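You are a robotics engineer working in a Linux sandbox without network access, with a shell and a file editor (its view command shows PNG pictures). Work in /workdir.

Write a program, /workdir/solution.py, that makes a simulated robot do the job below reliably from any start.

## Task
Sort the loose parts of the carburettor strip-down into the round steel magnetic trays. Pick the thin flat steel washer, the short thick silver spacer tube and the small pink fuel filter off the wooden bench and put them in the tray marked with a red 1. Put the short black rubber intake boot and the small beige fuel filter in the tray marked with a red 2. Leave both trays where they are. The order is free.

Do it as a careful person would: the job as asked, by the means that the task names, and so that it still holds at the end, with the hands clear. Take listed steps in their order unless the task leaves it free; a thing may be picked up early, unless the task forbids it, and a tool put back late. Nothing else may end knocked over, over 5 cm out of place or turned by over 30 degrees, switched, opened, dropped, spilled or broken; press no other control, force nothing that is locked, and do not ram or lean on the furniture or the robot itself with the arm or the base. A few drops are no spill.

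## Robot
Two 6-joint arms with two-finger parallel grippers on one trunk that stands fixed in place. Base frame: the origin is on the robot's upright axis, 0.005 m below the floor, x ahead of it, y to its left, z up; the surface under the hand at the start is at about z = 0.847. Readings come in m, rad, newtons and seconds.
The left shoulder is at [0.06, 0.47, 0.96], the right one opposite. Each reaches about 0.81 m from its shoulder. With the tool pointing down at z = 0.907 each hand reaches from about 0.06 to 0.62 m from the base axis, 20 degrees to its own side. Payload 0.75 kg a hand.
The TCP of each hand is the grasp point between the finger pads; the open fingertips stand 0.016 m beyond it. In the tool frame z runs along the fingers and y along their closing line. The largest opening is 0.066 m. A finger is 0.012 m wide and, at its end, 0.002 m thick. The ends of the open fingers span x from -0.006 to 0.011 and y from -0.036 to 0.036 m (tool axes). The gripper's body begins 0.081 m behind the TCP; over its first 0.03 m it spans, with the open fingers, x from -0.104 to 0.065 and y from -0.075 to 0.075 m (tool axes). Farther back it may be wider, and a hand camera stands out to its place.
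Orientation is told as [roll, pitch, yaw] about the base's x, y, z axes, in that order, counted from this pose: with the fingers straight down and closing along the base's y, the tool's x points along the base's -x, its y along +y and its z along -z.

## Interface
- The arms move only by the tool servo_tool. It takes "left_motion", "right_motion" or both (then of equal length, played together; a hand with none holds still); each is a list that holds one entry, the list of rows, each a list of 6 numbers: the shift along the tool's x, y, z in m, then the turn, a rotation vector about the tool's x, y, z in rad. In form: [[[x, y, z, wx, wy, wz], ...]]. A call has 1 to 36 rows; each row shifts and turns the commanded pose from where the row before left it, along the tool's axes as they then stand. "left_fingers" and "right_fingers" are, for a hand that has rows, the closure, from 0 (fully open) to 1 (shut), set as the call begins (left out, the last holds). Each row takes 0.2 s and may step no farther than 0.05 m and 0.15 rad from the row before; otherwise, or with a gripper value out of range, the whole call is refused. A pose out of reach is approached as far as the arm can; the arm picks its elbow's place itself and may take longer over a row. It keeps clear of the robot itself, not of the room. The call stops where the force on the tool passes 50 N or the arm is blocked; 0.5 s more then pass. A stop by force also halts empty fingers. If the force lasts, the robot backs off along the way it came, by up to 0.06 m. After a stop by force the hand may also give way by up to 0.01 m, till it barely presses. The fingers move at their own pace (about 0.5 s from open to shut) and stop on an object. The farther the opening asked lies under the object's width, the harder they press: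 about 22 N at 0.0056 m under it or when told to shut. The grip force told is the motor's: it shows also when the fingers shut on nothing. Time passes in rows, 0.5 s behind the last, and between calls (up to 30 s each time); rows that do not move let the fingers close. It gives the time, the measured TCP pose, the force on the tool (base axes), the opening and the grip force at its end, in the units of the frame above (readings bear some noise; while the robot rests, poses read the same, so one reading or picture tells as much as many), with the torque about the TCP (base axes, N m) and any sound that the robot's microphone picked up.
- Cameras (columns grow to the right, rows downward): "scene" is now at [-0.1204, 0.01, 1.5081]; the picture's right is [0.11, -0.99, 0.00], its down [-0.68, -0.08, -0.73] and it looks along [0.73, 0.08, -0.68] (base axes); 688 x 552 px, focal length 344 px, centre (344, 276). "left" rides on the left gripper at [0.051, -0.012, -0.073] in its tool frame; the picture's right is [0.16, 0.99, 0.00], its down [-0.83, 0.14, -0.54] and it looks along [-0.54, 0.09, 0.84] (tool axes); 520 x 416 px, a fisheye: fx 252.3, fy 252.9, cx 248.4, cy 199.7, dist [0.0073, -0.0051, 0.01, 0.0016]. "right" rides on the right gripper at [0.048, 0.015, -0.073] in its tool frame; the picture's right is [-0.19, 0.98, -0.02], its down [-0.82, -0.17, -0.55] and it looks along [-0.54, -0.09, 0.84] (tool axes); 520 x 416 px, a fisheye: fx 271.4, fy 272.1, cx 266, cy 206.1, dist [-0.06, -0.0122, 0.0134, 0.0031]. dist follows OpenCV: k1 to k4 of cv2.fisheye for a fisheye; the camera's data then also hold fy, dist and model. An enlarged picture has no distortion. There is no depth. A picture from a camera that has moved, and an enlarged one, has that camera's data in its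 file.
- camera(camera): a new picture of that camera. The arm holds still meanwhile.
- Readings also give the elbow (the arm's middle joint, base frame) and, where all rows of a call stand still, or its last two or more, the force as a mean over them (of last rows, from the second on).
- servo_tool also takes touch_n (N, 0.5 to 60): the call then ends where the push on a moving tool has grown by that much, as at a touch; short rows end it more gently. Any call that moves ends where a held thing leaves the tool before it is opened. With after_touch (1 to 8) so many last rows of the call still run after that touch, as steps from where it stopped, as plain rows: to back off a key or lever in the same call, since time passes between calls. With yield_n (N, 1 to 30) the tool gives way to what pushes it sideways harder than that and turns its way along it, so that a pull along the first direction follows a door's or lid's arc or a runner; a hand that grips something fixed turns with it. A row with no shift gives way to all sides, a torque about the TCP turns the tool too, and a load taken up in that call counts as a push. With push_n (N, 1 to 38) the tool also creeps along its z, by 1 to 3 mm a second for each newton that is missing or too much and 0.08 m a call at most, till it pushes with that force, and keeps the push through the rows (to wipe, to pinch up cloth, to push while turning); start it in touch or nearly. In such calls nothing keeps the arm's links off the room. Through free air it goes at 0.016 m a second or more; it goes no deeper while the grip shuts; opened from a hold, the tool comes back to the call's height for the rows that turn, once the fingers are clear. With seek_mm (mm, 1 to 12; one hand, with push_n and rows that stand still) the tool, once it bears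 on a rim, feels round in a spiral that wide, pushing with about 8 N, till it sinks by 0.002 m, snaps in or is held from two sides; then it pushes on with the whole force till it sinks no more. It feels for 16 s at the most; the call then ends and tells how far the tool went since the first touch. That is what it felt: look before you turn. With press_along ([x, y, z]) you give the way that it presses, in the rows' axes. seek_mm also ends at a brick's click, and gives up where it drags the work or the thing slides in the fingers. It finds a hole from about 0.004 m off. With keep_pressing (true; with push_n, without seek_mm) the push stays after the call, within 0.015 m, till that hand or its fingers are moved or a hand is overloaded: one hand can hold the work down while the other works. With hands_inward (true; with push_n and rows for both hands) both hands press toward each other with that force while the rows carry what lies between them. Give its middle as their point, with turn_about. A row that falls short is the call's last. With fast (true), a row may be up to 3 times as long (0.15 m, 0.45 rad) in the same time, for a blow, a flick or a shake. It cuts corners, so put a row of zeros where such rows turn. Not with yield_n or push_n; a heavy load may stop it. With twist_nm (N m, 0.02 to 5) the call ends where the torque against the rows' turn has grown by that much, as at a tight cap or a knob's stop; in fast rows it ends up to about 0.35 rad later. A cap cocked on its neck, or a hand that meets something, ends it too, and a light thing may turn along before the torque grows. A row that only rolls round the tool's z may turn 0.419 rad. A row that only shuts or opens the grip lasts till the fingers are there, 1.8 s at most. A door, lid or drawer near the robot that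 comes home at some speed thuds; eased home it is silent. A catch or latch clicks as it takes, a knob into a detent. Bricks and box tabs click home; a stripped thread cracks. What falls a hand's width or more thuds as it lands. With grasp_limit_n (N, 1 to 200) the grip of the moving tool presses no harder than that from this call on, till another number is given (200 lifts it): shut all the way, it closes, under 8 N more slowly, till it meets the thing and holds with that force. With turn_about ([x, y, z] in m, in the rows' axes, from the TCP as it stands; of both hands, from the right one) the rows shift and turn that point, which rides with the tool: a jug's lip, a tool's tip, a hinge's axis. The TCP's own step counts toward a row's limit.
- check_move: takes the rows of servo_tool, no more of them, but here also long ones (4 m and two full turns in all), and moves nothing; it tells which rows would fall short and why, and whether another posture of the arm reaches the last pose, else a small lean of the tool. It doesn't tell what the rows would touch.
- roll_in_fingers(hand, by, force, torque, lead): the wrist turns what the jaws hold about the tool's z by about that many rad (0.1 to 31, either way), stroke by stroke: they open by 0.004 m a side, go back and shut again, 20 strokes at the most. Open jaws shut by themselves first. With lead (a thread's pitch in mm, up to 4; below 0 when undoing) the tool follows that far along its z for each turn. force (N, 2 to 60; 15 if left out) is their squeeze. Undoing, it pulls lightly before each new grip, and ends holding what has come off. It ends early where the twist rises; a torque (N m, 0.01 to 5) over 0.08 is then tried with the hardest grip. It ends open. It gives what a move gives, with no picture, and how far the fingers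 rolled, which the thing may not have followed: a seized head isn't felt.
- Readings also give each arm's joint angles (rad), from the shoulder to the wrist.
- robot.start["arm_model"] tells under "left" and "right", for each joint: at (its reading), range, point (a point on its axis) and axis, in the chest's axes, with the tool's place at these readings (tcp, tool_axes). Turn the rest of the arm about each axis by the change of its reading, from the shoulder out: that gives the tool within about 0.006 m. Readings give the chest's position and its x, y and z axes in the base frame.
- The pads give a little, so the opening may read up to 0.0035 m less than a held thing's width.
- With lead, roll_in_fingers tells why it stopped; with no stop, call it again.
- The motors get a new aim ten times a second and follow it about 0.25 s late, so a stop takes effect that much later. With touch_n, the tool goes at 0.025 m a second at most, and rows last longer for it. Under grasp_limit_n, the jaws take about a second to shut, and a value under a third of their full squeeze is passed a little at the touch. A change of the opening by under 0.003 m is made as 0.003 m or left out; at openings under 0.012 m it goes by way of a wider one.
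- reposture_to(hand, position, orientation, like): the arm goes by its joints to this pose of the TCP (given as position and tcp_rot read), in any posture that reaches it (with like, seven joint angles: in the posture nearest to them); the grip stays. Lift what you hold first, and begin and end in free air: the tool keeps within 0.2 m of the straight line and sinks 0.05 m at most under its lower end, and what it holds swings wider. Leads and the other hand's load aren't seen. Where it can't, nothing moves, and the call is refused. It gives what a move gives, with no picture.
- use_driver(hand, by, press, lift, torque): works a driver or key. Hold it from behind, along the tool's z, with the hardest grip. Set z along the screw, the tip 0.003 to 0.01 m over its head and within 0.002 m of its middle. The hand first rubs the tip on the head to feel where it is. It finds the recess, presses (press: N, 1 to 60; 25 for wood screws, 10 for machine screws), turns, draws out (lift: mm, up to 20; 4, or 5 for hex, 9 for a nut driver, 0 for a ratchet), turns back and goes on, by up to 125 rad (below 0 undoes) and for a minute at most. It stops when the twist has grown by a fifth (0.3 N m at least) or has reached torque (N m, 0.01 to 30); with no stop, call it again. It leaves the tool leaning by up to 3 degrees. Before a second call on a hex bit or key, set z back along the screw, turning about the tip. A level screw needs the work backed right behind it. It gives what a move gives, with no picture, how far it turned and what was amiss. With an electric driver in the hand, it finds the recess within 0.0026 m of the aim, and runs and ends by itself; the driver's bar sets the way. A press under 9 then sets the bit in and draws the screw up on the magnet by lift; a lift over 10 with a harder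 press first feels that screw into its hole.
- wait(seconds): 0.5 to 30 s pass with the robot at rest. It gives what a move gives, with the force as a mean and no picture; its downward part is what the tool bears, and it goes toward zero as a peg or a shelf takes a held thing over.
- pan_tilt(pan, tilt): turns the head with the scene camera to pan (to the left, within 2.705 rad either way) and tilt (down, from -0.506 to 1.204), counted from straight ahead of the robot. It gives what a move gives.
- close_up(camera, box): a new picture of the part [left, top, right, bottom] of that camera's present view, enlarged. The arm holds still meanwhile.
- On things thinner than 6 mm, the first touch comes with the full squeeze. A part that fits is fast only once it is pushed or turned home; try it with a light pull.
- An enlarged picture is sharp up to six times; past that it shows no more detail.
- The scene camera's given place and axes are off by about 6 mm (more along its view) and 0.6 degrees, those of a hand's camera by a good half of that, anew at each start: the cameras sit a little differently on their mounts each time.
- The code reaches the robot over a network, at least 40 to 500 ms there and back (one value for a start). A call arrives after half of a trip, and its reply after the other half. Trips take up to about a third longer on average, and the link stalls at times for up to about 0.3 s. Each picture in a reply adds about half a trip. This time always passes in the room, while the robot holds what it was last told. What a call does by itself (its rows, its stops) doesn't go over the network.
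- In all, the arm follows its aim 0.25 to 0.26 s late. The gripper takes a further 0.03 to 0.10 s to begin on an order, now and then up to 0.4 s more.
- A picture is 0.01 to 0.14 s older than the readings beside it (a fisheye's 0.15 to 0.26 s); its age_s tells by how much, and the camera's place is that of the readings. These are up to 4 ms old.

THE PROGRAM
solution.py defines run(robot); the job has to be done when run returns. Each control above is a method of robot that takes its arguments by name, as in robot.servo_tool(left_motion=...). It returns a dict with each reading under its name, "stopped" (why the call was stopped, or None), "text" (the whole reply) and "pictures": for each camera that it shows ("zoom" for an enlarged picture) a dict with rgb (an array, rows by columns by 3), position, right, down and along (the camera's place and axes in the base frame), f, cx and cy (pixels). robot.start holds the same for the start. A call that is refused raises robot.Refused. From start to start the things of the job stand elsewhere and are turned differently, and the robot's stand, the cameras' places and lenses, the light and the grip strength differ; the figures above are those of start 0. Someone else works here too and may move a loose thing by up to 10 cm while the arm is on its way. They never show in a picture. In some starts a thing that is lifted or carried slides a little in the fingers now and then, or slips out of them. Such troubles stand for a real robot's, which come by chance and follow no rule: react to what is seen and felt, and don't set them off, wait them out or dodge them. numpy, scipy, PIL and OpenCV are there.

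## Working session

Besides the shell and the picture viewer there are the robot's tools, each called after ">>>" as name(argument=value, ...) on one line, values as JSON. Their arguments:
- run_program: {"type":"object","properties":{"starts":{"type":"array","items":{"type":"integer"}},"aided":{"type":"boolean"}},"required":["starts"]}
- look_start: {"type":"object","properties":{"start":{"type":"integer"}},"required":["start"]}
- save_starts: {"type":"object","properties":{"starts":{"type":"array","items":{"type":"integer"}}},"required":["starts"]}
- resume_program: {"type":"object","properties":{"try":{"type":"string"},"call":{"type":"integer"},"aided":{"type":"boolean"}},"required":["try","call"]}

Start 0 reads:
t: 0.0
left_position: [0.3139, 0.1643, 1.0678]
left_tcp_rot: [0.01, 0.009, 0.0]
left_force: [-0.3, 0.5, -0.2]
left_wrist_torque: [-0.06, -0.02, 0.01]
left_grip_width: 0.066
left_grip_force: 0.0
left_joint angles: [0.878, 0.14, 0.0, 1.37, 0.0, 1.646, 0.876]
left_elbow: [0.1239, 0.3931, 1.2489]
right_position: [0.2753, -0.0919, 1.0669]
right_tcp_rot: [-0.012, 0.003, 0.0]
right_force: [-0.2, -0.7, 0.2]
right_wrist_torque: [-0.02, 0.06, 0.01]
right_grip_width: 0.066
right_grip_force: 0.1
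right_joint angles: [1.054, 0.278, 0.0, 1.178, -0.002, 1.698, 1.054]
right_elbow: [0.129, -0.3491, 1.232]
chest position: [-0.0, -0.0, 0.9599]
chest axes: [[1.0, 0.0003, 0.0], [-0.0003, 1.0, 0.0], [0.0, 0.0, 1.0]]
head pan, tilt: [0.115, 0.749]
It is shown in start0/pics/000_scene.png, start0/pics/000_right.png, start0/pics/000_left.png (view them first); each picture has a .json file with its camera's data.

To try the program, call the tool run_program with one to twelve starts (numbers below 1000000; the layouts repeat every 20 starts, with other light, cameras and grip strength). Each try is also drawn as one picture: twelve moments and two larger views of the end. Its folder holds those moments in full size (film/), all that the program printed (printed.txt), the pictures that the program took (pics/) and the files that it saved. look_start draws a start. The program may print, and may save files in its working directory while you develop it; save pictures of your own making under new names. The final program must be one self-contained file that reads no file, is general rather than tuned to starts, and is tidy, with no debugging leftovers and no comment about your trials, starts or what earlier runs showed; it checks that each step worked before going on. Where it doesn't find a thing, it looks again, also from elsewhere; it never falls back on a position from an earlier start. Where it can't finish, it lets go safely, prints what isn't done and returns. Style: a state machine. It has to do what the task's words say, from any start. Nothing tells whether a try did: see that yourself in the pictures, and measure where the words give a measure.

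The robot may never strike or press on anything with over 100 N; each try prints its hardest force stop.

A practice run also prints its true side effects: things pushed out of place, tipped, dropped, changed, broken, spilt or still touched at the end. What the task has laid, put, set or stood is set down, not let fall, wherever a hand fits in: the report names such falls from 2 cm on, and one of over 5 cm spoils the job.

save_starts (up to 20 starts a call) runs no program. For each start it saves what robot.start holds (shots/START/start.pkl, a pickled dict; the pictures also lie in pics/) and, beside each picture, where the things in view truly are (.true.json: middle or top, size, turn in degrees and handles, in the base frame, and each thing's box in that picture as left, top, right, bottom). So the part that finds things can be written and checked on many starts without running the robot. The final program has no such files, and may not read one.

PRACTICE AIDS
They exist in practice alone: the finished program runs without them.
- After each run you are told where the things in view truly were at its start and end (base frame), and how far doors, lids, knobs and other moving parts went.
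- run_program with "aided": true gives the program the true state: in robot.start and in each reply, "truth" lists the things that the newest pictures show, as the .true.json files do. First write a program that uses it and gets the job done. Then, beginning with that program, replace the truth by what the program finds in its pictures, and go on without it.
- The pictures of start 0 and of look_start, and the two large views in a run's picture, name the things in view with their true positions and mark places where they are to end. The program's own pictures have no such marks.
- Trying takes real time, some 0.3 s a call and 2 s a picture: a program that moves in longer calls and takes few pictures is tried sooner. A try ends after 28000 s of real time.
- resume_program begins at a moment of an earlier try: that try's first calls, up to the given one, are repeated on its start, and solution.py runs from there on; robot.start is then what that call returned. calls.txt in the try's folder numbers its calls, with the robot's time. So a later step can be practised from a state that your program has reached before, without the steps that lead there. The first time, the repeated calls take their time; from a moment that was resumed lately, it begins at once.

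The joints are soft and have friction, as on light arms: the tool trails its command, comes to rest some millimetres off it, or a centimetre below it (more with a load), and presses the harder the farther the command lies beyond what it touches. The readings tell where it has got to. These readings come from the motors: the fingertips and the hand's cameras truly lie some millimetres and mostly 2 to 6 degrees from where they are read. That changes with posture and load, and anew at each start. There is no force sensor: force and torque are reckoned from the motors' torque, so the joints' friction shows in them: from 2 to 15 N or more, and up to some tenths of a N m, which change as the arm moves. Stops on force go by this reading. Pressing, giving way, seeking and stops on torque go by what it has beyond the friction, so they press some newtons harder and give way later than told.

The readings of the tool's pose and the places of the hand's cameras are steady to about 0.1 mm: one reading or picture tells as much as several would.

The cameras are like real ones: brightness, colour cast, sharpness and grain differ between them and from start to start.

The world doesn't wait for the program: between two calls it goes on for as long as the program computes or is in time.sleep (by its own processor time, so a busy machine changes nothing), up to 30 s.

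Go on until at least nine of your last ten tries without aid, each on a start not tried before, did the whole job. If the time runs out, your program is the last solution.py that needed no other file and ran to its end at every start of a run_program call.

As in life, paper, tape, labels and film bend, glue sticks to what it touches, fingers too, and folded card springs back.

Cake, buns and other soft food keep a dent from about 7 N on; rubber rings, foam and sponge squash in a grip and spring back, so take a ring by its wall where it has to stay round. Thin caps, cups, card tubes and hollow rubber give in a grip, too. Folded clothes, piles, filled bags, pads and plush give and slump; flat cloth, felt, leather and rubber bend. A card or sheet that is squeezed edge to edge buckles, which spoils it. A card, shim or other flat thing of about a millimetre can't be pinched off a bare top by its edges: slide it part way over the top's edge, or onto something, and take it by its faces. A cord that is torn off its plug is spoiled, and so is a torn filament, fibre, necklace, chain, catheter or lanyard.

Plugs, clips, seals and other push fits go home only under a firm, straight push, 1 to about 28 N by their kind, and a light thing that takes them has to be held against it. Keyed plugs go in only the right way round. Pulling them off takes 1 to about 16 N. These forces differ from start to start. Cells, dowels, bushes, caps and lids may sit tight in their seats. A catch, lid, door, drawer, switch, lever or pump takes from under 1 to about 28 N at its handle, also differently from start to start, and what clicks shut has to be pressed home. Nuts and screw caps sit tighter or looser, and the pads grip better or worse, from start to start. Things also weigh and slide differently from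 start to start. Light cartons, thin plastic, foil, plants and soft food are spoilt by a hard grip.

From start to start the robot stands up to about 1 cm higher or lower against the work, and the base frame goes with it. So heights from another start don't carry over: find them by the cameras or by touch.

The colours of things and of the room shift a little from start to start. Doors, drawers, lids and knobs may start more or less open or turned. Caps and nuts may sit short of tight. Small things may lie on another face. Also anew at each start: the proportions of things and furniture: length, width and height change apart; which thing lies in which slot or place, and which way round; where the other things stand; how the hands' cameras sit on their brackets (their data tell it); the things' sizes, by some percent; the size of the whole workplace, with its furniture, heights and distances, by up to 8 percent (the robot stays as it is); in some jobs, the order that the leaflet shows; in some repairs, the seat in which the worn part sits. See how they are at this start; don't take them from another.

```bash
cd /workdir && ls -laR . | head -50 && cat start0/pics/*.json && nproc && python3 -c "import sys, cv2, numpy, scipy; print(sys.version, cv2.__version__, numpy.__version__, scipy.__version__)"; pip list 2>/dev/null
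```

```text
.:
total 16
drwxr-xr-x  4 agent agent 4096 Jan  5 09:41 .
drwxr-xr-x 22 root  root  4096 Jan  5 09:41 ..
drwxr-xr-x  2 agent agent 4096 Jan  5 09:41 pics
drwxr-xr-x  3 agent agent 4096 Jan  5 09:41 start0

./pics:
total 8
drwxr-xr-x 2 agent agent 4096 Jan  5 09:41 .
drwxr-xr-x 4 agent agent 4096 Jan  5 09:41 ..

./start0:
total 12
drwxr-xr-x 3 agent agent 4096 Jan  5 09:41 .
drwxr-xr-x 4 agent agent 4096 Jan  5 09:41 ..
drwxr-xr-x 2 agent agent 4096 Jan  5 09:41 pics

./start0/pics:
total 1160
drwxr-xr-x 2 agent agent   4096 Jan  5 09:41 .
drwxr-xr-x 3 agent agent   4096 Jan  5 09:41 ..
-rw-r--r-- 1 agent agent    270 Jan  1  1970 000_left.json
-rw-r--r-- 1 agent agent 301231 Jan  1  1970 000_left.png
-rw-r--r-- 1 agent agent    274 Jan  1  1970 000_right.json
-rw-r--r-- 1 agent agent 270139 Jan  1  1970 000_right.png
-rw-r--r-- 1 agent agent    195 Jan  1  1970 000_scene.json
-rw-r--r-- 1 agent agent 593099 Jan  1  1970 000_scene.png
{"position": [0.2655, 0.1525, 1.1412], "right": [-0.1608, 0.987, 0.0087], "down": [0.8321, 0.1308, 0.539], "along": [0.5307, 0.0939, -0.8422], "f": 252.3, "cx": 248.4, "cy": 199.7, "fy": 252.9, "dist": [0.0073, -0.0051, 0.01, 0.0016], "model": "fisheye", "age_s": 0.166}{"position": [0.2273, -0.076, 1.1402], "right": [0.1903, 0.9817, 0.0077], "down": [0.8203, -0.1633, 0.5482], "along": [0.5395, -0.0979, -0.8363], "f": 271.4, "cx": 266.0, "cy": 206.1, "fy": 272.1, "dist": [-0.06, -0.0122, 0.0134, 0.0031], "model": "fisheye", "age_s": 0.163}{"position": [-0.1204, 0.01, 1.5081], "right": [0.1148, -0.9934, 0.0], "down": [-0.676, -0.0781, -0.7328], "along": [0.7279, 0.0841, -0.6805], "f": 343.5, "cx": 344.0, "cy": 276.0, "age_s": 0.04}2
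3.13.15 (main, Aug  5 2026, 12:25:43) [GCC 15.3.0] 4.12.0 2.3.5 1.16.1
```

View /workdir/start0/pics/000_scene.png

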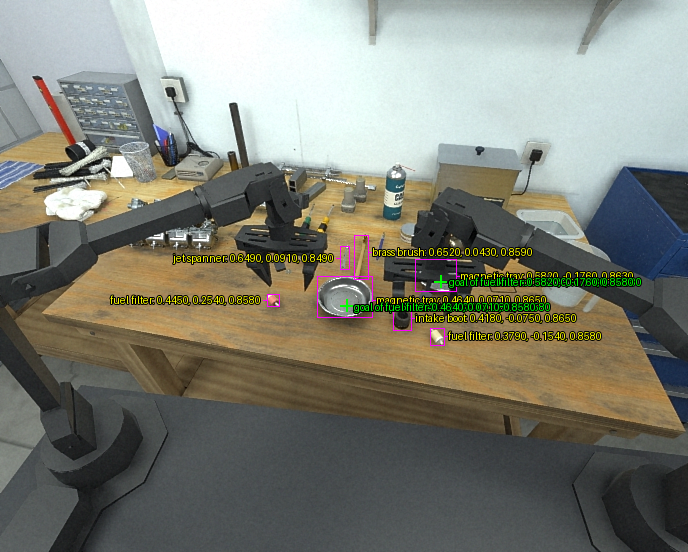

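View /workdir/start0/pics/000_right.png

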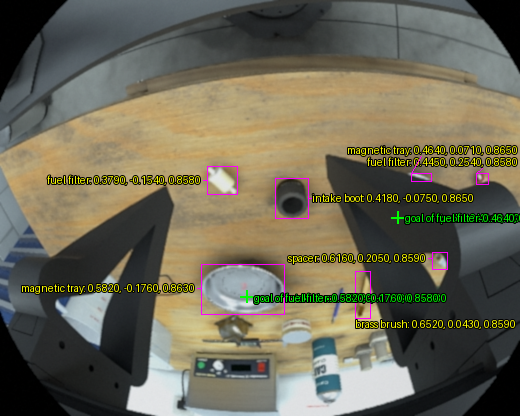

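View /workdir/start0/pics/000_left.png

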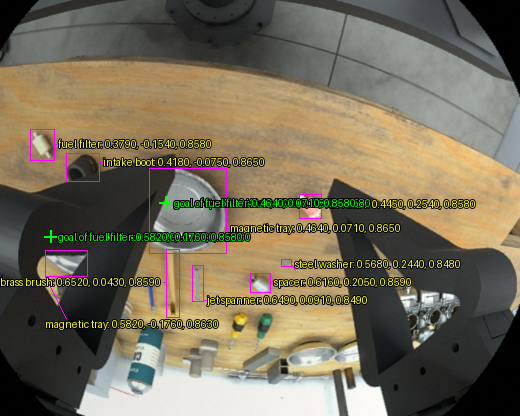

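>>> save_starts(starts=[0,1,2,3,4,5,6,7,8,9,10,11,12,13,14,15,16,17,18,19])

```text
shots/0: start.pkl, pics/000_scene.true.json, pics/000_right.true.json, pics/000_left.true.json
shots/1: start.pkl, pics/000_scene.true.json, pics/000_right.true.json, pics/000_left.true.json
shots/2: start.pkl, pics/000_scene.true.json, pics/000_right.true.json, pics/000_left.true.json
shots/3: start.pkl, pics/000_scene.true.json, pics/000_right.true.json, pics/000_left.true.json
shots/4: start.pkl, pics/000_scene.true.json, pics/000_right.true.json, pics/000_left.true.json
shots/5: start.pkl, pics/000_scene.true.json, pics/000_right.true.json, pics/000_left.true.json
shots/6: start.pkl, pics/000_scene.true.json, pics/000_right.true.json, pics/000_left.true.json
shots/7: start.pkl, pics/000_scene.true.json, pics/000_right.true.json, pics/000_left.true.json
shots/8: start.pkl, pics/000_scene.true.json, pics/000_right.true.json, pics/000_left.true.json
shots/9: start.pkl, pics/000_scene.true.json, pics/000_right.true.json, pics/000_left.true.json
shots/10: start.pkl, pics/000_scene.true.json, pics/000_right.true.json, pics/000_left.true.json
shots/11: start.pkl, pics/000_scene.true.json, pics/000_right.true.json, pics/000_left.true.json
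shots/12: start.pkl, pics/000_scene.true.json, pics/000_right.true.json, pics/000_left.true.json
shots/13: start.pkl, pics/000_scene.true.json, pics/000_right.true.json, pics/000_left.true.json
shots/14: start.pkl, pics/000_scene.true.json, pics/000_right.true.json, pics/000_left.true.json
shots/15: start.pkl, pics/000_scene.true.json, pics/000_right.true.json, pics/000_left.true.json
shots/16: start.pkl, pics/000_scene.true.json, pics/000_right.true.json, pics/000_left.true.json
shots/17: start.pkl, pics/000_scene.true.json, pics/000_right.true.json, pics/000_left.true.json
shots/18: start.pkl, pics/000_scene.true.json, pics/000_right.true.json, pics/000_left.true.json
shots/19: start.pkl, pics/000_scene.true.json, pics/000_right.true.json, pics/000_left.true.json
```

```bash
cd /workdir && cat > tr.py <<'E'
import json,glob,pickle
import numpy as np
def truth(s):
    out={}
    for f in glob.glob(f'shots/{s}/pics/*.true.json'):
        for t in json.load(open(f))['things']:
            p=t.get('centre',t.get('top'))
            out[(t['name'],tuple(p))]=t
    return list(out.values())
if __name__=='__main__':
  for s in range(20):
    d=pickle.load(open(f'shots/{s}/start.pkl','rb'))
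    print('==',s,d['left_position'],d['right_position'],d['head pan, tilt'],d['pictures']['scene']['position'],d['pictures']['scene']['f'],d['chest position'])
    for t in sorted(truth(s),key=lambda t:t['name']):
        print('   ',t['name'],t.get('centre',t.get('top')),t['size'],t['yaw'],t.get('tilt'),t.get('foot_top_z'))
E
python3 tr.py
```

```text
== 0 [0.3139, 0.1643, 1.0678] [0.2753, -0.0919, 1.0669] [0.115, 0.749] [-0.1204  0.01    1.5081] 343.5 [-0.0, -0.0, 0.9599]
    brass brush [0.652, 0.043, 0.859] [0.191, 0.014, 0.023] -4.0 0 [0.847, 0.871]
    fuel filter [0.445, 0.254, 0.858] [0.047, 0.021, 0.021] 48.0 0 [0.847, 0.868]
    fuel filter [0.379, -0.154, 0.858] [0.047, 0.021, 0.021] -150.0 0 [0.847, 0.868]
    intake boot [0.418, -0.075, 0.865] [0.043, 0.036, 0.036] -40.0 0 [0.847, 0.883]
    jet spanner [0.649, 0.091, 0.849] [0.108, 0.014, 0.004] -1.0 0 [0.847, 0.851]
    magnetic tray [0.464, 0.071, 0.865] [0.14, 0.136, 0.035] -95.0 0 [0.847, 0.882]
    magnetic tray [0.582, -0.176, 0.863] [0.14, 0.136, 0.031] 85.0 0 [0.847, 0.878]
    magnetic tray 1 [0.464, 0.071, 0.858] [0.075, 0.075] -95.0 None None
    magnetic tray 2 [0.582, -0.176, 0.858] [0.075, 0.075] 85.0 None None
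    spacer [0.616, 0.205, 0.859] [0.032, 0.022, 0.022] -134.0 0 [0.847, 0.87]
    steel washer [0.568, 0.244, 0.848] [0.017, 0.017, 0.001] -68.0 0 [0.847, 0.849]
== 1 [0.2679, 0.1112, 1.0686] [0.2745, -0.0945, 1.0975] [0.028, 0.932] [-0.1298  0.0023  1.493 ] 325.4 [-0.0, 0.0, 0.9599]
    fuel filter [0.592, 0.173, 0.858] [0.048, 0.021, 0.021] -13.0 0 [0.847, 0.868]
    fuel filter [0.623, -0.216, 0.858] [0.048, 0.021, 0.021] -25.0 0 [0.847, 0.868]
    intake boot [0.37, -0.138, 0.865] [0.044, 0.036, 0.036] 28.0 0 [0.847, 0.883]
    jet spanner [0.577, 0.125, 0.849] [0.11, 0.014, 0.004] -24.0 0 [0.847, 0.851]
    magnetic tray [0.458, 0.032, 0.865] [0.142, 0.138, 0.035] -86.0 0 [0.847, 0.883]
    magnetic tray [0.572, -0.084, 0.863] [0.142, 0.138, 0.031] -86.0 0 [0.847, 0.879]
    magnetic tray 1 [0.458, 0.032, 0.858] [0.076, 0.076] -86.0 None None
    magnetic tray 2 [0.572, -0.084, 0.858] [0.076, 0.076] -86.0 None None
    spacer [0.413, 0.281, 0.859] [0.032, 0.023, 0.023] 107.0 0 [0.847, 0.87]
    steel washer [0.412, 0.156, 0.848] [0.017, 0.017, 0.002] -131.0 0 [0.847, 0.849]
== 2 [0.3284, 0.4545, 1.1718] [0.3001, -0.4705, 1.1579] [0.309, 0.81] [-0.1267  0.0256  1.5029] 291.2 [-0.0002, 0.0, 0.9601]
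    fuel filter [0.665, 0.612, 0.957] [0.052, 0.023, 0.023] -78.0 0 [0.946, 0.969]
    fuel filter [0.438, 0.184, 0.957] [0.052, 0.023, 0.023] 73.0 0 [0.946, 0.969]
    intake boot [0.387, 0.115, 0.965] [0.048, 0.04, 0.04] -93.0 0 [0.946, 0.985]
    jet spanner [0.679, 0.545, 0.948] [0.121, 0.016, 0.004] 7.0 0 [0.946, 0.95]
    magnetic tray [0.515, 0.407, 0.965] [0.156, 0.152, 0.039] -95.0 0 [0.946, 0.984]
    magnetic tray [0.616, 0.261, 0.963] [0.156, 0.152, 0.034] -95.0 0 [0.946, 0.98]
    magnetic tray 1 [0.515, 0.407, 0.958] [0.084, 0.084] -95.0 None None
    magnetic tray 2 [0.616, 0.261, 0.958] [0.084, 0.084] -95.0 None None
    spacer [0.526, 0.559, 0.958] [0.036, 0.025, 0.025] -141.0 0 [0.946, 0.971]
== 3 [0.3874, 0.3653, 1.1016] [0.2883, -0.0382, 1.0991] [0.311, 0.737] [-0.1234  0.0269  1.5092] 331.9 [0.0001, 0.0, 0.96]
    brass brush [0.709, 0.193, 0.89] [0.178, 0.013, 0.021] 9.0 0 [0.879, 0.9]
    cross-head screwdriver [0.8, 0.402, 0.892] [0.195, 0.025, 0.029] -172.0 30 [0.873, 0.911]
    flat screwdriver [0.813, 0.34, 0.892] [0.195, 0.025, 0.029] -177.0 30 [0.873, 0.911]
    float bowl [0.569, 0.672, 0.896] [0.072, 0.064, 0.057] -78.0 128 [0.853, 0.939]
    fuel filter [0.628, 0.357, 0.89] [0.049, 0.021, 0.021] 51.0 0 [0.879, 0.901]
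    fuel filter [0.547, -0.2, 0.89] [0.049, 0.021, 0.021] 87.0 0 [0.879, 0.901]
    intake boot [0.43, -0.103, 0.898] [0.045, 0.037, 0.037] -51.0 0 [0.879, 0.916]
    jet spanner [0.606, 0.25, 0.881] [0.112, 0.015, 0.004] -31.0 0 [0.879, 0.883]
    magnetic tray [0.385, 0.253, 0.897] [0.145, 0.141, 0.036] -173.0 0 [0.879, 0.915]
    magnetic tray [0.599, -0.059, 0.895] [0.145, 0.141, 0.032] 93.0 0 [0.879, 0.911]
    magnetic tray 1 [0.385, 0.253, 0.89] [0.078, 0.078] -173.0 None None
    magnetic tray 2 [0.599, -0.059, 0.89] [0.078, 0.078] 93.0 None None
    spacer [0.36, 0.449, 0.891] [0.033, 0.023, 0.023] -74.0 0 [0.879, 0.902]
    steel washer [0.33, 0.374, 0.88] [0.018, 0.018, 0.002] 88.0 0 [0.879, 0.881]
== 4 [0.3009, 0.4704, 1.188] [0.3001, -0.4185, 1.1908] [-0.682, 0.504] [-0.1325 -0.0605  1.5306] 289.0 [0.0, 0.0002, 0.9601]
    fuel filter [0.722, -0.275, 0.934] [0.051, 0.023, 0.023] -143.0 0 [0.923, 0.945]
    fuel filter [0.472, -0.758, 0.934] [0.051, 0.023, 0.023] 1.0 0 [0.923, 0.945]
    intake boot [0.467, -0.586, 0.942] [0.047, 0.039, 0.039] 125.0 0 [0.923, 0.962]
    magnetic tray [0.527, -0.393, 0.942] [0.153, 0.15, 0.038] -96.0 0 [0.923, 0.961]
    magnetic tray 1 [0.527, -0.393, 0.935] [0.082, 0.082] -96.0 None None
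    magnetic tray 2 [0.61, -0.624, 0.935] [0.082, 0.082] 105.0 None None
    spacer [0.601, -0.262, 0.935] [0.035, 0.025, 0.025] 146.0 0 [0.923, 0.948]
    steel washer [0.492, -0.248, 0.924] [0.019, 0.019, 0.002] 161.0 0 [0.923, 0.924]
== 5 [0.2754, 0.3159, 1.1974] [0.2997, -0.4704, 1.158] [0.297, 0.672] [-0.1204  0.0265  1.5148] 320.5 [-0.0001, -0.0, 0.96]
    fuel filter [0.537, 0.385, 0.981] [0.054, 0.024, 0.024] -104.0 0 [0.97, 0.993]
    fuel filter [0.437, -0.11, 0.981] [0.054, 0.024, 0.024] 135.0 0 [0.97, 0.993]
    intake boot [0.39, 0.072, 0.99] [0.049, 0.041, 0.041] -49.0 0 [0.97, 1.01]
    jet spanner [0.646, 0.348, 0.972] [0.124, 0.016, 0.004] -6.0 0 [0.97, 0.974]
    magnetic tray [0.437, 0.214, 0.99] [0.16, 0.156, 0.04] -95.0 0 [0.97, 1.009]
    magnetic tray 1 [0.437, 0.214, 0.982] [0.086, 0.086] -95.0 None None
    magnetic tray 2 [0.64, 0.046, 0.982] [0.086, 0.086] -9.0 None None
    measuring jug [0.641, -0.486, 1.049] [0.185, 0.128, 0.159] -109.0 0 [0.97, 1.129]
    spacer [0.46, 0.335, 0.983] [0.037, 0.026, 0.026] -49.0 0 [0.97, 0.995]
    steel washer [0.48, 0.417, 0.971] [0.019, 0.019, 0.002] -158.0 0 [0.97, 0.971]
== 6 [0.2594, 0.1314, 1.1613] [0.3004, -0.4703, 1.1571] [0.049, 0.827] [-0.1238  0.0041  1.5013] 275.4 [0.0, 0.0, 0.9602]
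    fuel filter [0.573, 0.306, 0.948] [0.052, 0.023, 0.023] -93.0 0 [0.936, 0.959]
    fuel filter [0.636, -0.23, 0.948] [0.052, 0.023, 0.023] 144.0 0 [0.936, 0.959]Traceback (most recent call last):
  File "/workdir/tr.py", line 15, in <module>
    print('   ',t['name'],t.get('centre',t.get('top')),t['size'],t['yaw'],t.get('tilt'),t.get('foot_top_z'))
                                                       ~^^^^^^^^
KeyError: 'size'
```

```bash
cd /workdir && mkdir -p v && python3 -c "
import pickle,cv2,numpy as np
for k in range(0,20,4):
    ims=[cv2.resize(pickle.load(open(f'shots/{s}/start.pkl','rb'))['pictures']['scene']['rgb'][120:420,130:570],None,fx=2,fy=2,interpolation=cv2.INTER_CUBIC) for s in range(k,k+4)]
    cv2.imwrite(f'v/sc{k}.png',np.vstack([np.hstack(ims[:2]),np.hstack(ims[2:])])[:,:,::-1])
"
```

```text
(no output)
```

```bash
cd /workdir && sed -i "s/t\['size'\],t\['yaw'\]/t.get('size'),t.get('yaw')/" tr.py && python3 tr.py | sed -n '/== 6/,$p' | grep -v -e "screwdriver" | cut -c1-130
```

```text
== 6 [0.2594, 0.1314, 1.1613] [0.3004, -0.4703, 1.1571] [0.049, 0.827] [-0.1238  0.0041  1.5013] 275.4 [0.0, 0.0, 0.9602]
    fuel filter [0.573, 0.306, 0.948] [0.052, 0.023, 0.023] -93.0 0 [0.936, 0.959]
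    fuel filter [0.636, -0.23, 0.948] [0.052, 0.023, 0.023] 144.0 0 [0.936, 0.959]
    hardened old gasket [0.625, -0.415, 0.937] None None None None
    intake boot [0.39, -0.256, 0.956] [0.048, 0.04, 0.04] -119.0 0 [0.936, 0.976]
    magnetic tray [0.413, 0.034, 0.956] [0.156, 0.152, 0.039] -26.0 0 [0.936, 0.975]
    magnetic tray 1 [0.413, 0.034, 0.948] [0.084, 0.084] -26.0 None None
    magnetic tray 2 [0.6, -0.095, 0.948] [0.084, 0.084] -93.0 None None
    measuring jug [0.656, -0.555, 1.009] [0.188, 0.13, 0.146] -145.0 0 [0.936, 1.082]
    spacer [0.633, 0.291, 0.949] [0.036, 0.025, 0.025] 88.0 0 [0.936, 0.961]
    steel washer [0.427, 0.204, 0.937] [0.019, 0.019, 0.002] -31.0 0 [0.936, 0.938]
== 7 [0.315, 0.2757, 1.1696] [0.2902, -0.0021, 1.0512] [0.15, 0.789] [-0.1227  0.0128  1.5046] 313.8 [0.0003, -0.0, 0.9601]
    brass brush [0.613, 0.21, 0.843] [0.19, 0.014, 0.02] 42.0 0 [0.833, 0.853]
    fuel filter [0.525, 0.378, 0.843] [0.046, 0.02, 0.02] 101.0 0 [0.833, 0.853]
    fuel filter [0.384, -0.11, 0.843] [0.046, 0.02, 0.02] -75.0 0 [0.833, 0.853]
    grease tin lid [0.692, 0.007, 0.861] [0.068, 0.068, 0.009] -108.0 0 [0.857, 0.866]
    intake boot [0.363, 0.047, 0.85] [0.042, 0.035, 0.035] -130.0 0 [0.833, 0.868]
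    jet spanner [0.572, 0.272, 0.835] [0.107, 0.014, 0.004] -25.0 0 [0.833, 0.837]
    magnetic tray [0.487, -0.052, 0.848] [0.138, 0.134, 0.03] 11.0 0 [0.833, 0.863]
    magnetic tray [0.352, 0.223, 0.85] [0.138, 0.134, 0.034] -1.0 0 [0.833, 0.867]
    magnetic tray 1 [0.352, 0.223, 0.843] [0.074, 0.074] -1.0 None None
    magnetic tray 2 [0.487, -0.052, 0.843] [0.074, 0.074] 11.0 None None
    spacer [0.451, 0.32, 0.844] [0.031, 0.022, 0.022] -108.0 0 [0.833, 0.855]
    steel washer [0.326, 0.366, 0.834] [0.017, 0.017, 0.001] 49.0 0 [0.833, 0.834]
== 8 [0.3066, 0.178, 1.182] [0.3004, -0.4697, 1.1577] [-0.059, 0.796] [-0.1222 -0.005   1.504 ] 329.3 [-0.0001, -0.0001, 0.9598]
    fuel filter [0.606, 0.247, 0.968] [0.053, 0.023, 0.023] 6.0 0 [0.956, 0.979]
    fuel filter [0.377, -0.224, 0.968] [0.053, 0.023, 0.023] -118.0 0 [0.956, 0.979]
    hardened old gasket [0.661, -0.403, 0.957] None None None None
    intake boot [0.36, -0.121, 0.976] [0.048, 0.04, 0.04] 84.0 0 [0.956, 0.996]
    jet spanner [0.673, 0.227, 0.958] [0.122, 0.016, 0.004] 35.0 0 [0.956, 0.96]
    magnetic tray [0.398, 0.049, 0.976] [0.157, 0.153, 0.039] -177.0 0 [0.956, 0.995]
    magnetic tray [0.6, -0.058, 0.974] [0.157, 0.153, 0.035] -89.0 0 [0.956, 0.991]
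    magnetic tray 1 [0.398, 0.049, 0.968] [0.084, 0.084] -177.0 None None
    magnetic tray 2 [0.6, -0.058, 0.968] [0.084, 0.084] -89.0 None None
    measuring jug [0.707, -0.557, 1.031] [0.18, 0.124, 0.149] -112.0 0 [0.956, 1.105]
    spacer [0.373, 0.271, 0.969] [0.036, 0.025, 0.025] 75.0 0 [0.956, 0.981]
    steel washer [0.41, 0.199, 0.957] [0.019, 0.019, 0.002] -102.0 0 [0.956, 0.958]
== 9 [0.3078, 0.1763, 1.0951] [0.2754, -0.0912, 1.0941] [-0.042, 0.757] [-0.1203 -0.0037  1.5073] 311.2 [0.0001, -0.0002, 0.9599]
    brass brush [0.641, 0.128, 0.884] [0.18, 0.013, 0.022] -10.0 0 [0.873, 0.895]
    fuel filter [0.413, 0.294, 0.884] [0.048, 0.021, 0.021] 112.0 0 [0.873, 0.894]
    fuel filter [0.431, -0.282, 0.884] [0.048, 0.021, 0.021] 145.0 0 [0.873, 0.894]
    hardened old gasket [0.622, -0.275, 0.874] None None None None
    intake boot [0.446, -0.067, 0.892] [0.045, 0.037, 0.037] 28.0 0 [0.873, 0.91]
    jet spanner [0.624, 0.224, 0.875] [0.112, 0.015, 0.004] -20.0 0 [0.873, 0.877]
    magnetic tray [0.465, 0.07, 0.891] [0.144, 0.141, 0.036] -85.0 0 [0.873, 0.909]
    magnetic tray [0.583, -0.046, 0.889] [0.144, 0.141, 0.032] -85.0 0 [0.873, 0.905]
    magnetic tray 1 [0.465, 0.07, 0.884] [0.077, 0.077] -85.0 None None
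    magnetic tray 2 [0.583, -0.046, 0.884] [0.077, 0.077] -85.0 None None
    spacer [0.483, 0.25, 0.885] [0.033, 0.023, 0.023] -140.0 0 [0.873, 0.896]
    steel washer [0.303, 0.151, 0.874] [0.017, 0.017, 0.002] -4.0 0 [0.873, 0.875]
== 10 [0.2761, 0.0903, 1.0908] [0.3051, -0.1798, 1.0911] [-0.002, 0.941] [-1.3030e-01 -2.0000e-04  1.4922e+00] 261.2 [-0.0, -0.000
    brass brush [0.623, 0.037, 0.88] [0.196, 0.014, 0.022] -37.0 0 [0.869, 0.891]
    fuel filter [0.456, 0.224, 0.88] [0.048, 0.021, 0.021] -128.0 0 [0.869, 0.89]
    fuel filter [0.577, -0.245, 0.88] [0.048, 0.021, 0.021] 141.0 0 [0.869, 0.89]
    grease tin [0.681, -0.133, 0.886] [0.066, 0.066, 0.033] -112.0 0 [0.869, 0.902]
    grease tin lid [0.681, -0.133, 0.899] [0.071, 0.071, 0.01] -112.0 0 [0.894, 0.904]
    intake boot [0.276, -0.21, 0.888] [0.044, 0.037, 0.037] -149.0 0 [0.869, 0.906]
    jet spanner [0.545, 0.121, 0.871] [0.111, 0.014, 0.004] -22.0 0 [0.869, 0.873]
    magnetic tray [0.333, -0.057, 0.887] [0.144, 0.14, 0.036] -42.0 0 [0.869, 0.905]
    magnetic tray [0.466, -0.246, 0.885] [0.144, 0.14, 0.032] -90.0 0 [0.869, 0.901]
    magnetic tray 1 [0.333, -0.057, 0.88] [0.077, 0.077] -42.0 None None
    magnetic tray 2 [0.466, -0.246, 0.88] [0.077, 0.077] -90.0 None None
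    spacer [0.446, 0.155, 0.881] [0.033, 0.023, 0.023] -174.0 0 [0.869, 0.892]
    steel washer [0.506, 0.109, 0.87] [0.017, 0.017, 0.002] 125.0 0 [0.869, 0.871]
== 11 [0.2895, 0.2046, 1.1946] [0.3006, -0.4694, 1.1577] [-0.023, 0.703] [-0.1177 -0.002   1.5121] 295.0 [-0.0001, 0.0, 0.9601]
    fuel filter [0.589, 0.294, 0.98] [0.054, 0.024, 0.024] 7.0 0 [0.968, 0.992]
    fuel filter [0.495, -0.178, 0.98] [0.054, 0.024, 0.024] -48.0 0 [0.968, 0.992]
    hardened old gasket [0.598, -0.255, 0.969] None None None None
    intake boot [0.353, 0.018, 0.988] [0.05, 0.041, 0.041] 123.0 0 [0.968, 1.009]
    magnetic tray [0.381, 0.199, 0.988] [0.161, 0.157, 0.04] 155.0 0 [0.968, 1.008]
    magnetic tray [0.617, 0.009, 0.986] [0.161, 0.157, 0.036] -116.0 0 [0.968, 1.003]
    magnetic tray 1 [0.381, 0.199, 0.98] [0.086, 0.086] 155.0 None None
    magnetic tray 2 [0.617, 0.009, 0.98] [0.086, 0.086] -116.0 None None
    measuring jug [0.654, -0.412, 1.04] [0.193, 0.134, 0.145] -122.0 0 [0.968, 1.112]
    spacer [0.637, 0.394, 0.981] [0.037, 0.026, 0.026] -64.0 0 [0.968, 0.994]
    steel washer [0.548, 0.366, 0.969] [0.019, 0.019, 0.002] -100.0 0 [0.968, 0.97]
== 12 [0.2599, 0.6513, 1.1466] [0.2718, -0.1018, 1.1512] [0.098, 0.771] [-0.1213  0.0084  1.506 ] 354.9 [-0.0001, 0.0001, 0.9601]
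    fuel filter [0.723, 0.188, 0.939] [0.052, 0.023, 0.023] -68.0 0 [0.927, 0.95]
    fuel filter [0.671, -0.271, 0.939] [0.052, 0.023, 0.023] -16.0 0 [0.927, 0.95]
    intake boot [0.546, -0.198, 0.947] [0.048, 0.039, 0.039] 155.0 0 [0.927, 0.967]
    magnetic tray [0.46, 0.012, 0.946] [0.154, 0.151, 0.038] -109.0 0 [0.927, 0.966]
    magnetic tray 1 [0.46, 0.012, 0.939] [0.083, 0.083] -109.0 None None
    magnetic tray 2 [0.69, -0.13, 0.939] [0.083, 0.083] -88.0 None None
    spacer [0.474, 0.203, 0.94] [0.035, 0.025, 0.025] 168.0 0 [0.927, 0.952]
== 13 [0.2541, 0.3329, 1.1932] [0.3004, -0.4699, 1.1576] [0.929, 0.744] [-0.1546  0.0701  1.5085] 285.2 [0.0, -0.0002, 0.9602]
    fuel filter [0.251, 0.953, 0.955] [0.052, 0.023, 0.023] -30.0 0 [0.944, 0.967]
    fuel filter [0.661, 0.656, 0.955] [0.052, 0.023, 0.023] -84.0 0 [0.944, 0.967]
    intake boot [0.523, 0.518, 0.964] [0.048, 0.04, 0.04] -103.0 0 [0.944, 0.983]
    magnetic tray [0.329, 0.617, 0.963] [0.156, 0.152, 0.039] -39.0 0 [0.944, 0.982]
    magnetic tray 1 [0.329, 0.617, 0.956] [0.084, 0.084] -39.0 None None
    magnetic tray 2 [0.549, 0.726, 0.956] [0.084, 0.084] -38.0 None None
    spacer [0.252, 0.802, 0.956] [0.036, 0.025, 0.025] 160.0 0 [0.944, 0.969]
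    steel washer [0.197, 0.826, 0.944] [0.019, 0.019, 0.002] -112.0 0 [0.944, 0.945]
== 14 [0.3537, 0.2237, 1.0561] [0.2891, -0.0213, 1.0536] [0.368, 0.806] [-0.1282  0.0304  1.5032] 291.1 [0.0001, 0.0001, 0.9602]
    fuel filter [0.621, 0.302, 0.845] [0.047, 0.021, 0.021] 57.0 0 [0.835, 0.856]
    fuel filter [0.581, -0.166, 0.845] [0.047, 0.021, 0.021] 167.0 0 [0.835, 0.856]
    grease brush [0.721, 0.092, 0.839] [0.146, 0.008, 0.009] -1.0 29 [0.833, 0.845]
    intake boot [0.548, -0.09, 0.853] [0.043, 0.035, 0.035] 161.0 0 [0.835, 0.871]
    jet spanner [0.566, 0.214, 0.837] [0.108, 0.014, 0.004] -24.0 0 [0.835, 0.839]
    magnetic tray [0.392, 0.152, 0.852] [0.139, 0.136, 0.035] 27.0 0 [0.835, 0.87]
    magnetic tray [0.567, 0.029, 0.851] [0.139, 0.136, 0.031] -89.0 0 [0.835, 0.866]
    magnetic tray 1 [0.392, 0.152, 0.846] [0.075, 0.075] 27.0 None None
    magnetic tray 2 [0.567, 0.029, 0.846] [0.075, 0.075] -89.0 None None
    spacer [0.392, 0.39, 0.846] [0.032, 0.022, 0.022] -168.0 0 [0.835, 0.858]
    steel washer [0.514, 0.187, 0.836] [0.017, 0.017, 0.001] -132.0 0 [0.835, 0.837]
== 15 [0.2984, 0.1913, 1.1642] [0.272, -0.1023, 1.1635] [-0.042, 0.717] [-0.1184 -0.0036  1.5108] 288.7 [-0.0001, 0.0, 0.96]
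    fuel filter [0.595, 0.263, 0.95] [0.052, 0.023, 0.023] 103.0 0 [0.939, 0.962]
    fuel filter [0.661, -0.303, 0.95] [0.052, 0.023, 0.023] 145.0 0 [0.939, 0.962]
    intake boot [0.541, -0.215, 0.959] [0.048, 0.04, 0.04] 25.0 0 [0.939, 0.978]
    magnetic tray [0.452, 0.041, 0.958] [0.156, 0.152, 0.039] -18.0 0 [0.939, 0.977]
    magnetic tray 1 [0.452, 0.041, 0.951] [0.084, 0.084] -18.0 None None
    magnetic tray 2 [0.671, -0.06, 0.951] [0.084, 0.084] -84.0 None None
    spacer [0.442, 0.37, 0.951] [0.036, 0.025, 0.025] 160.0 0 [0.939, 0.964]
    steel washer [0.421, 0.188, 0.939] [0.019, 0.019, 0.002] -105.0 0 [0.939, 0.94]
== 16 [0.3, 0.4703, 1.1575] [0.2791, -0.361, 1.2144] [-0.691, 0.553] [-0.1341 -0.0604  1.5259] 306.7 [0.0, -0.0, 0.9602]
    fuel filter [0.66, -0.486, 0.978] [0.053, 0.023, 0.023] -18.0 0 [0.966, 0.989]
    fuel filter [0.235, -0.908, 0.978] [0.053, 0.023, 0.023] 175.0 0 [0.966, 0.989]
    intake boot [0.155, -0.777, 0.986] [0.049, 0.04, 0.04] 176.0 0 [0.966, 1.006]
    magnetic tray [0.384, -0.596, 0.986] [0.159, 0.155, 0.039] -144.0 0 [0.966, 1.005]
    magnetic tray 1 [0.384, -0.596, 0.978] [0.085, 0.085] -144.0 None None
    magnetic tray 2 [0.422, -0.835, 0.978] [0.085, 0.085] -136.0 None None
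    spacer [0.484, -0.52, 0.979] [0.036, 0.026, 0.026] -98.0 0 [0.966, 0.992]
    steel washer [0.43, -0.463, 0.967] [0.019, 0.019, 0.002] -163.0 0 [0.966, 0.968]
== 17 [0.3375, 0.7079, 1.0752] [0.2632, -0.1228, 1.0885] [-0.066, 0.595] [-0.1139 -0.0062  1.522 ] 301.0 [-0.0001, 0.0, 0.96]
    carburettor bank [0.649, 0.61, 0.92] [0.288, 0.097, 0.103] -77.0 128 [0.85, 0.991]
    choke lever [0.62, 0.613, 0.939] None None None None
    float bowl [0.577, 0.704, 0.885] [0.071, 0.063, 0.056] -77.0 128 [0.843, 0.927]
    float bowl [0.593, 0.634, 0.885] [0.071, 0.063, 0.056] -77.0 128 [0.843, 0.927]
    float bowl [0.609, 0.564, 0.885] [0.071, 0.063, 0.056] -77.0 128 [0.843, 0.927]
    fuel filter [0.598, 0.205, 0.879] [0.048, 0.021, 0.021] 88.0 0 [0.868, 0.889]
    fuel filter [0.493, -0.186, 0.879] [0.048, 0.021, 0.021] 88.0 0 [0.868, 0.889]
    intake boot [0.532, -0.287, 0.886] [0.044, 0.036, 0.036] 157.0 0 [0.868, 0.904]
    magnetic tray [0.41, -0.03, 0.886] [0.143, 0.139, 0.035] 138.0 0 [0.868, 0.904]
    magnetic tray 1 [0.41, -0.03, 0.879] [0.077, 0.077] 138.0 None None
    magnetic tray 2 [0.696, -0.182, 0.879] [0.077, 0.077] -6.0 None None
    spacer [0.53, 0.107, 0.88] [0.033, 0.023, 0.023] 115.0 0 [0.868, 0.891]
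    throttle lever [0.667, 0.612, 0.965] None None None None
    top cover [0.666, 0.725, 0.968] [0.045, 0.051, 0.007] -77.0 52 [0.946, 0.989]
    top cover [0.682, 0.655, 0.968] [0.045, 0.051, 0.007] -77.0 52 [0.946, 0.989]
    top cover [0.698, 0.584, 0.968] [0.045, 0.051, 0.007] -77.0 52 [0.946, 0.989]
== 18 [0.2589, 0.1314, 1.1695] [0.3003, -0.4706, 1.1573] [0.051, 0.717] [-0.1184  0.0045  1.5108] 341.4 [-0.0, -0.0001, 0.9599]
    fuel filter [0.533, 0.18, 0.956] [0.053, 0.023, 0.023] 99.0 0 [0.944, 0.967]
    fuel filter [0.556, -0.232, 0.956] [0.053, 0.023, 0.023] 130.0 0 [0.944, 0.967]
    hardened old gasket [0.635, -0.412, 0.945] None None None None
    intake boot [0.408, -0.285, 0.964] [0.049, 0.04, 0.04] -157.0 0 [0.944, 0.984]
    jet spanner [0.651, 0.163, 0.946] [0.122, 0.016, 0.004] 8.0 0 [0.944, 0.948]
    magnetic tray [0.376, -0.022, 0.964] [0.158, 0.154, 0.039] -160.0 0 [0.944, 0.983]
    magnetic tray [0.583, -0.101, 0.961] [0.158, 0.154, 0.035] -87.0 0 [0.944, 0.979]
    magnetic tray 1 [0.376, -0.022, 0.956] [0.084, 0.084] -160.0 None None
    magnetic tray 2 [0.583, -0.101, 0.956] [0.084, 0.084] -87.0 None None
    spacer [0.546, 0.329, 0.957] [0.036, 0.025, 0.025] 6.0 0 [0.944, 0.969]
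    steel washer [0.463, 0.282, 0.945] [0.019, 0.019, 0.002] 59.0 0 [0.944, 0.946]
== 19 [0.3909, 0.3883, 1.1041] [0.2885, -0.0293, 1.0602] [0.093, 0.871] [-0.1265  0.0074  1.4978] 260.5 [-0.0, 0.0001, 0.96]
    brass brush [0.706, 0.224, 0.853] [0.167, 0.012, 0.023] -39.0 0 [0.842, 0.864]
    choke lever [0.6, 0.73, 0.91] None None None None
    float bowl [0.595, 0.615, 0.858] [0.069, 0.061, 0.054] -82.0 128 [0.817, 0.898]
    float bowl [0.586, 0.684, 0.858] [0.069, 0.061, 0.054] -82.0 128 [0.817, 0.898]
    fuel filter [0.402, 0.324, 0.852] [0.046, 0.02, 0.02] -158.0 0 [0.842, 0.862]
    fuel filter [0.525, -0.167, 0.852] [0.046, 0.02, 0.02] 8.0 0 [0.842, 0.862]
    intake boot [0.413, 0.003, 0.859] [0.043, 0.035, 0.035] 103.0 0 [0.842, 0.877]
    jet spanner [0.579, 0.284, 0.843] [0.107, 0.014, 0.004] 7.0 0 [0.842, 0.845]
    magnetic tray [0.459, 0.153, 0.859] [0.138, 0.134, 0.034] -90.0 0 [0.842, 0.876]
    magnetic tray [0.566, -0.026, 0.857] [0.138, 0.134, 0.03] -145.0 0 [0.842, 0.872]
    magnetic tray 1 [0.459, 0.153, 0.852] [0.074, 0.074] -90.0 None None
    magnetic tray 2 [0.566, -0.026, 0.852] [0.074, 0.074] -145.0 None None
    spacer [0.36, 0.38, 0.853] [0.031, 0.022, 0.022] 106.0 0 [0.842, 0.864]
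    steel washer [0.471, 0.358, 0.842] [0.017, 0.017, 0.001] 8.0 0 [0.842, 0.843]
    top cover [0.683, 0.627, 0.937] [0.043, 0.049, 0.006] -82.0 52 [0.916, 0.959]
```

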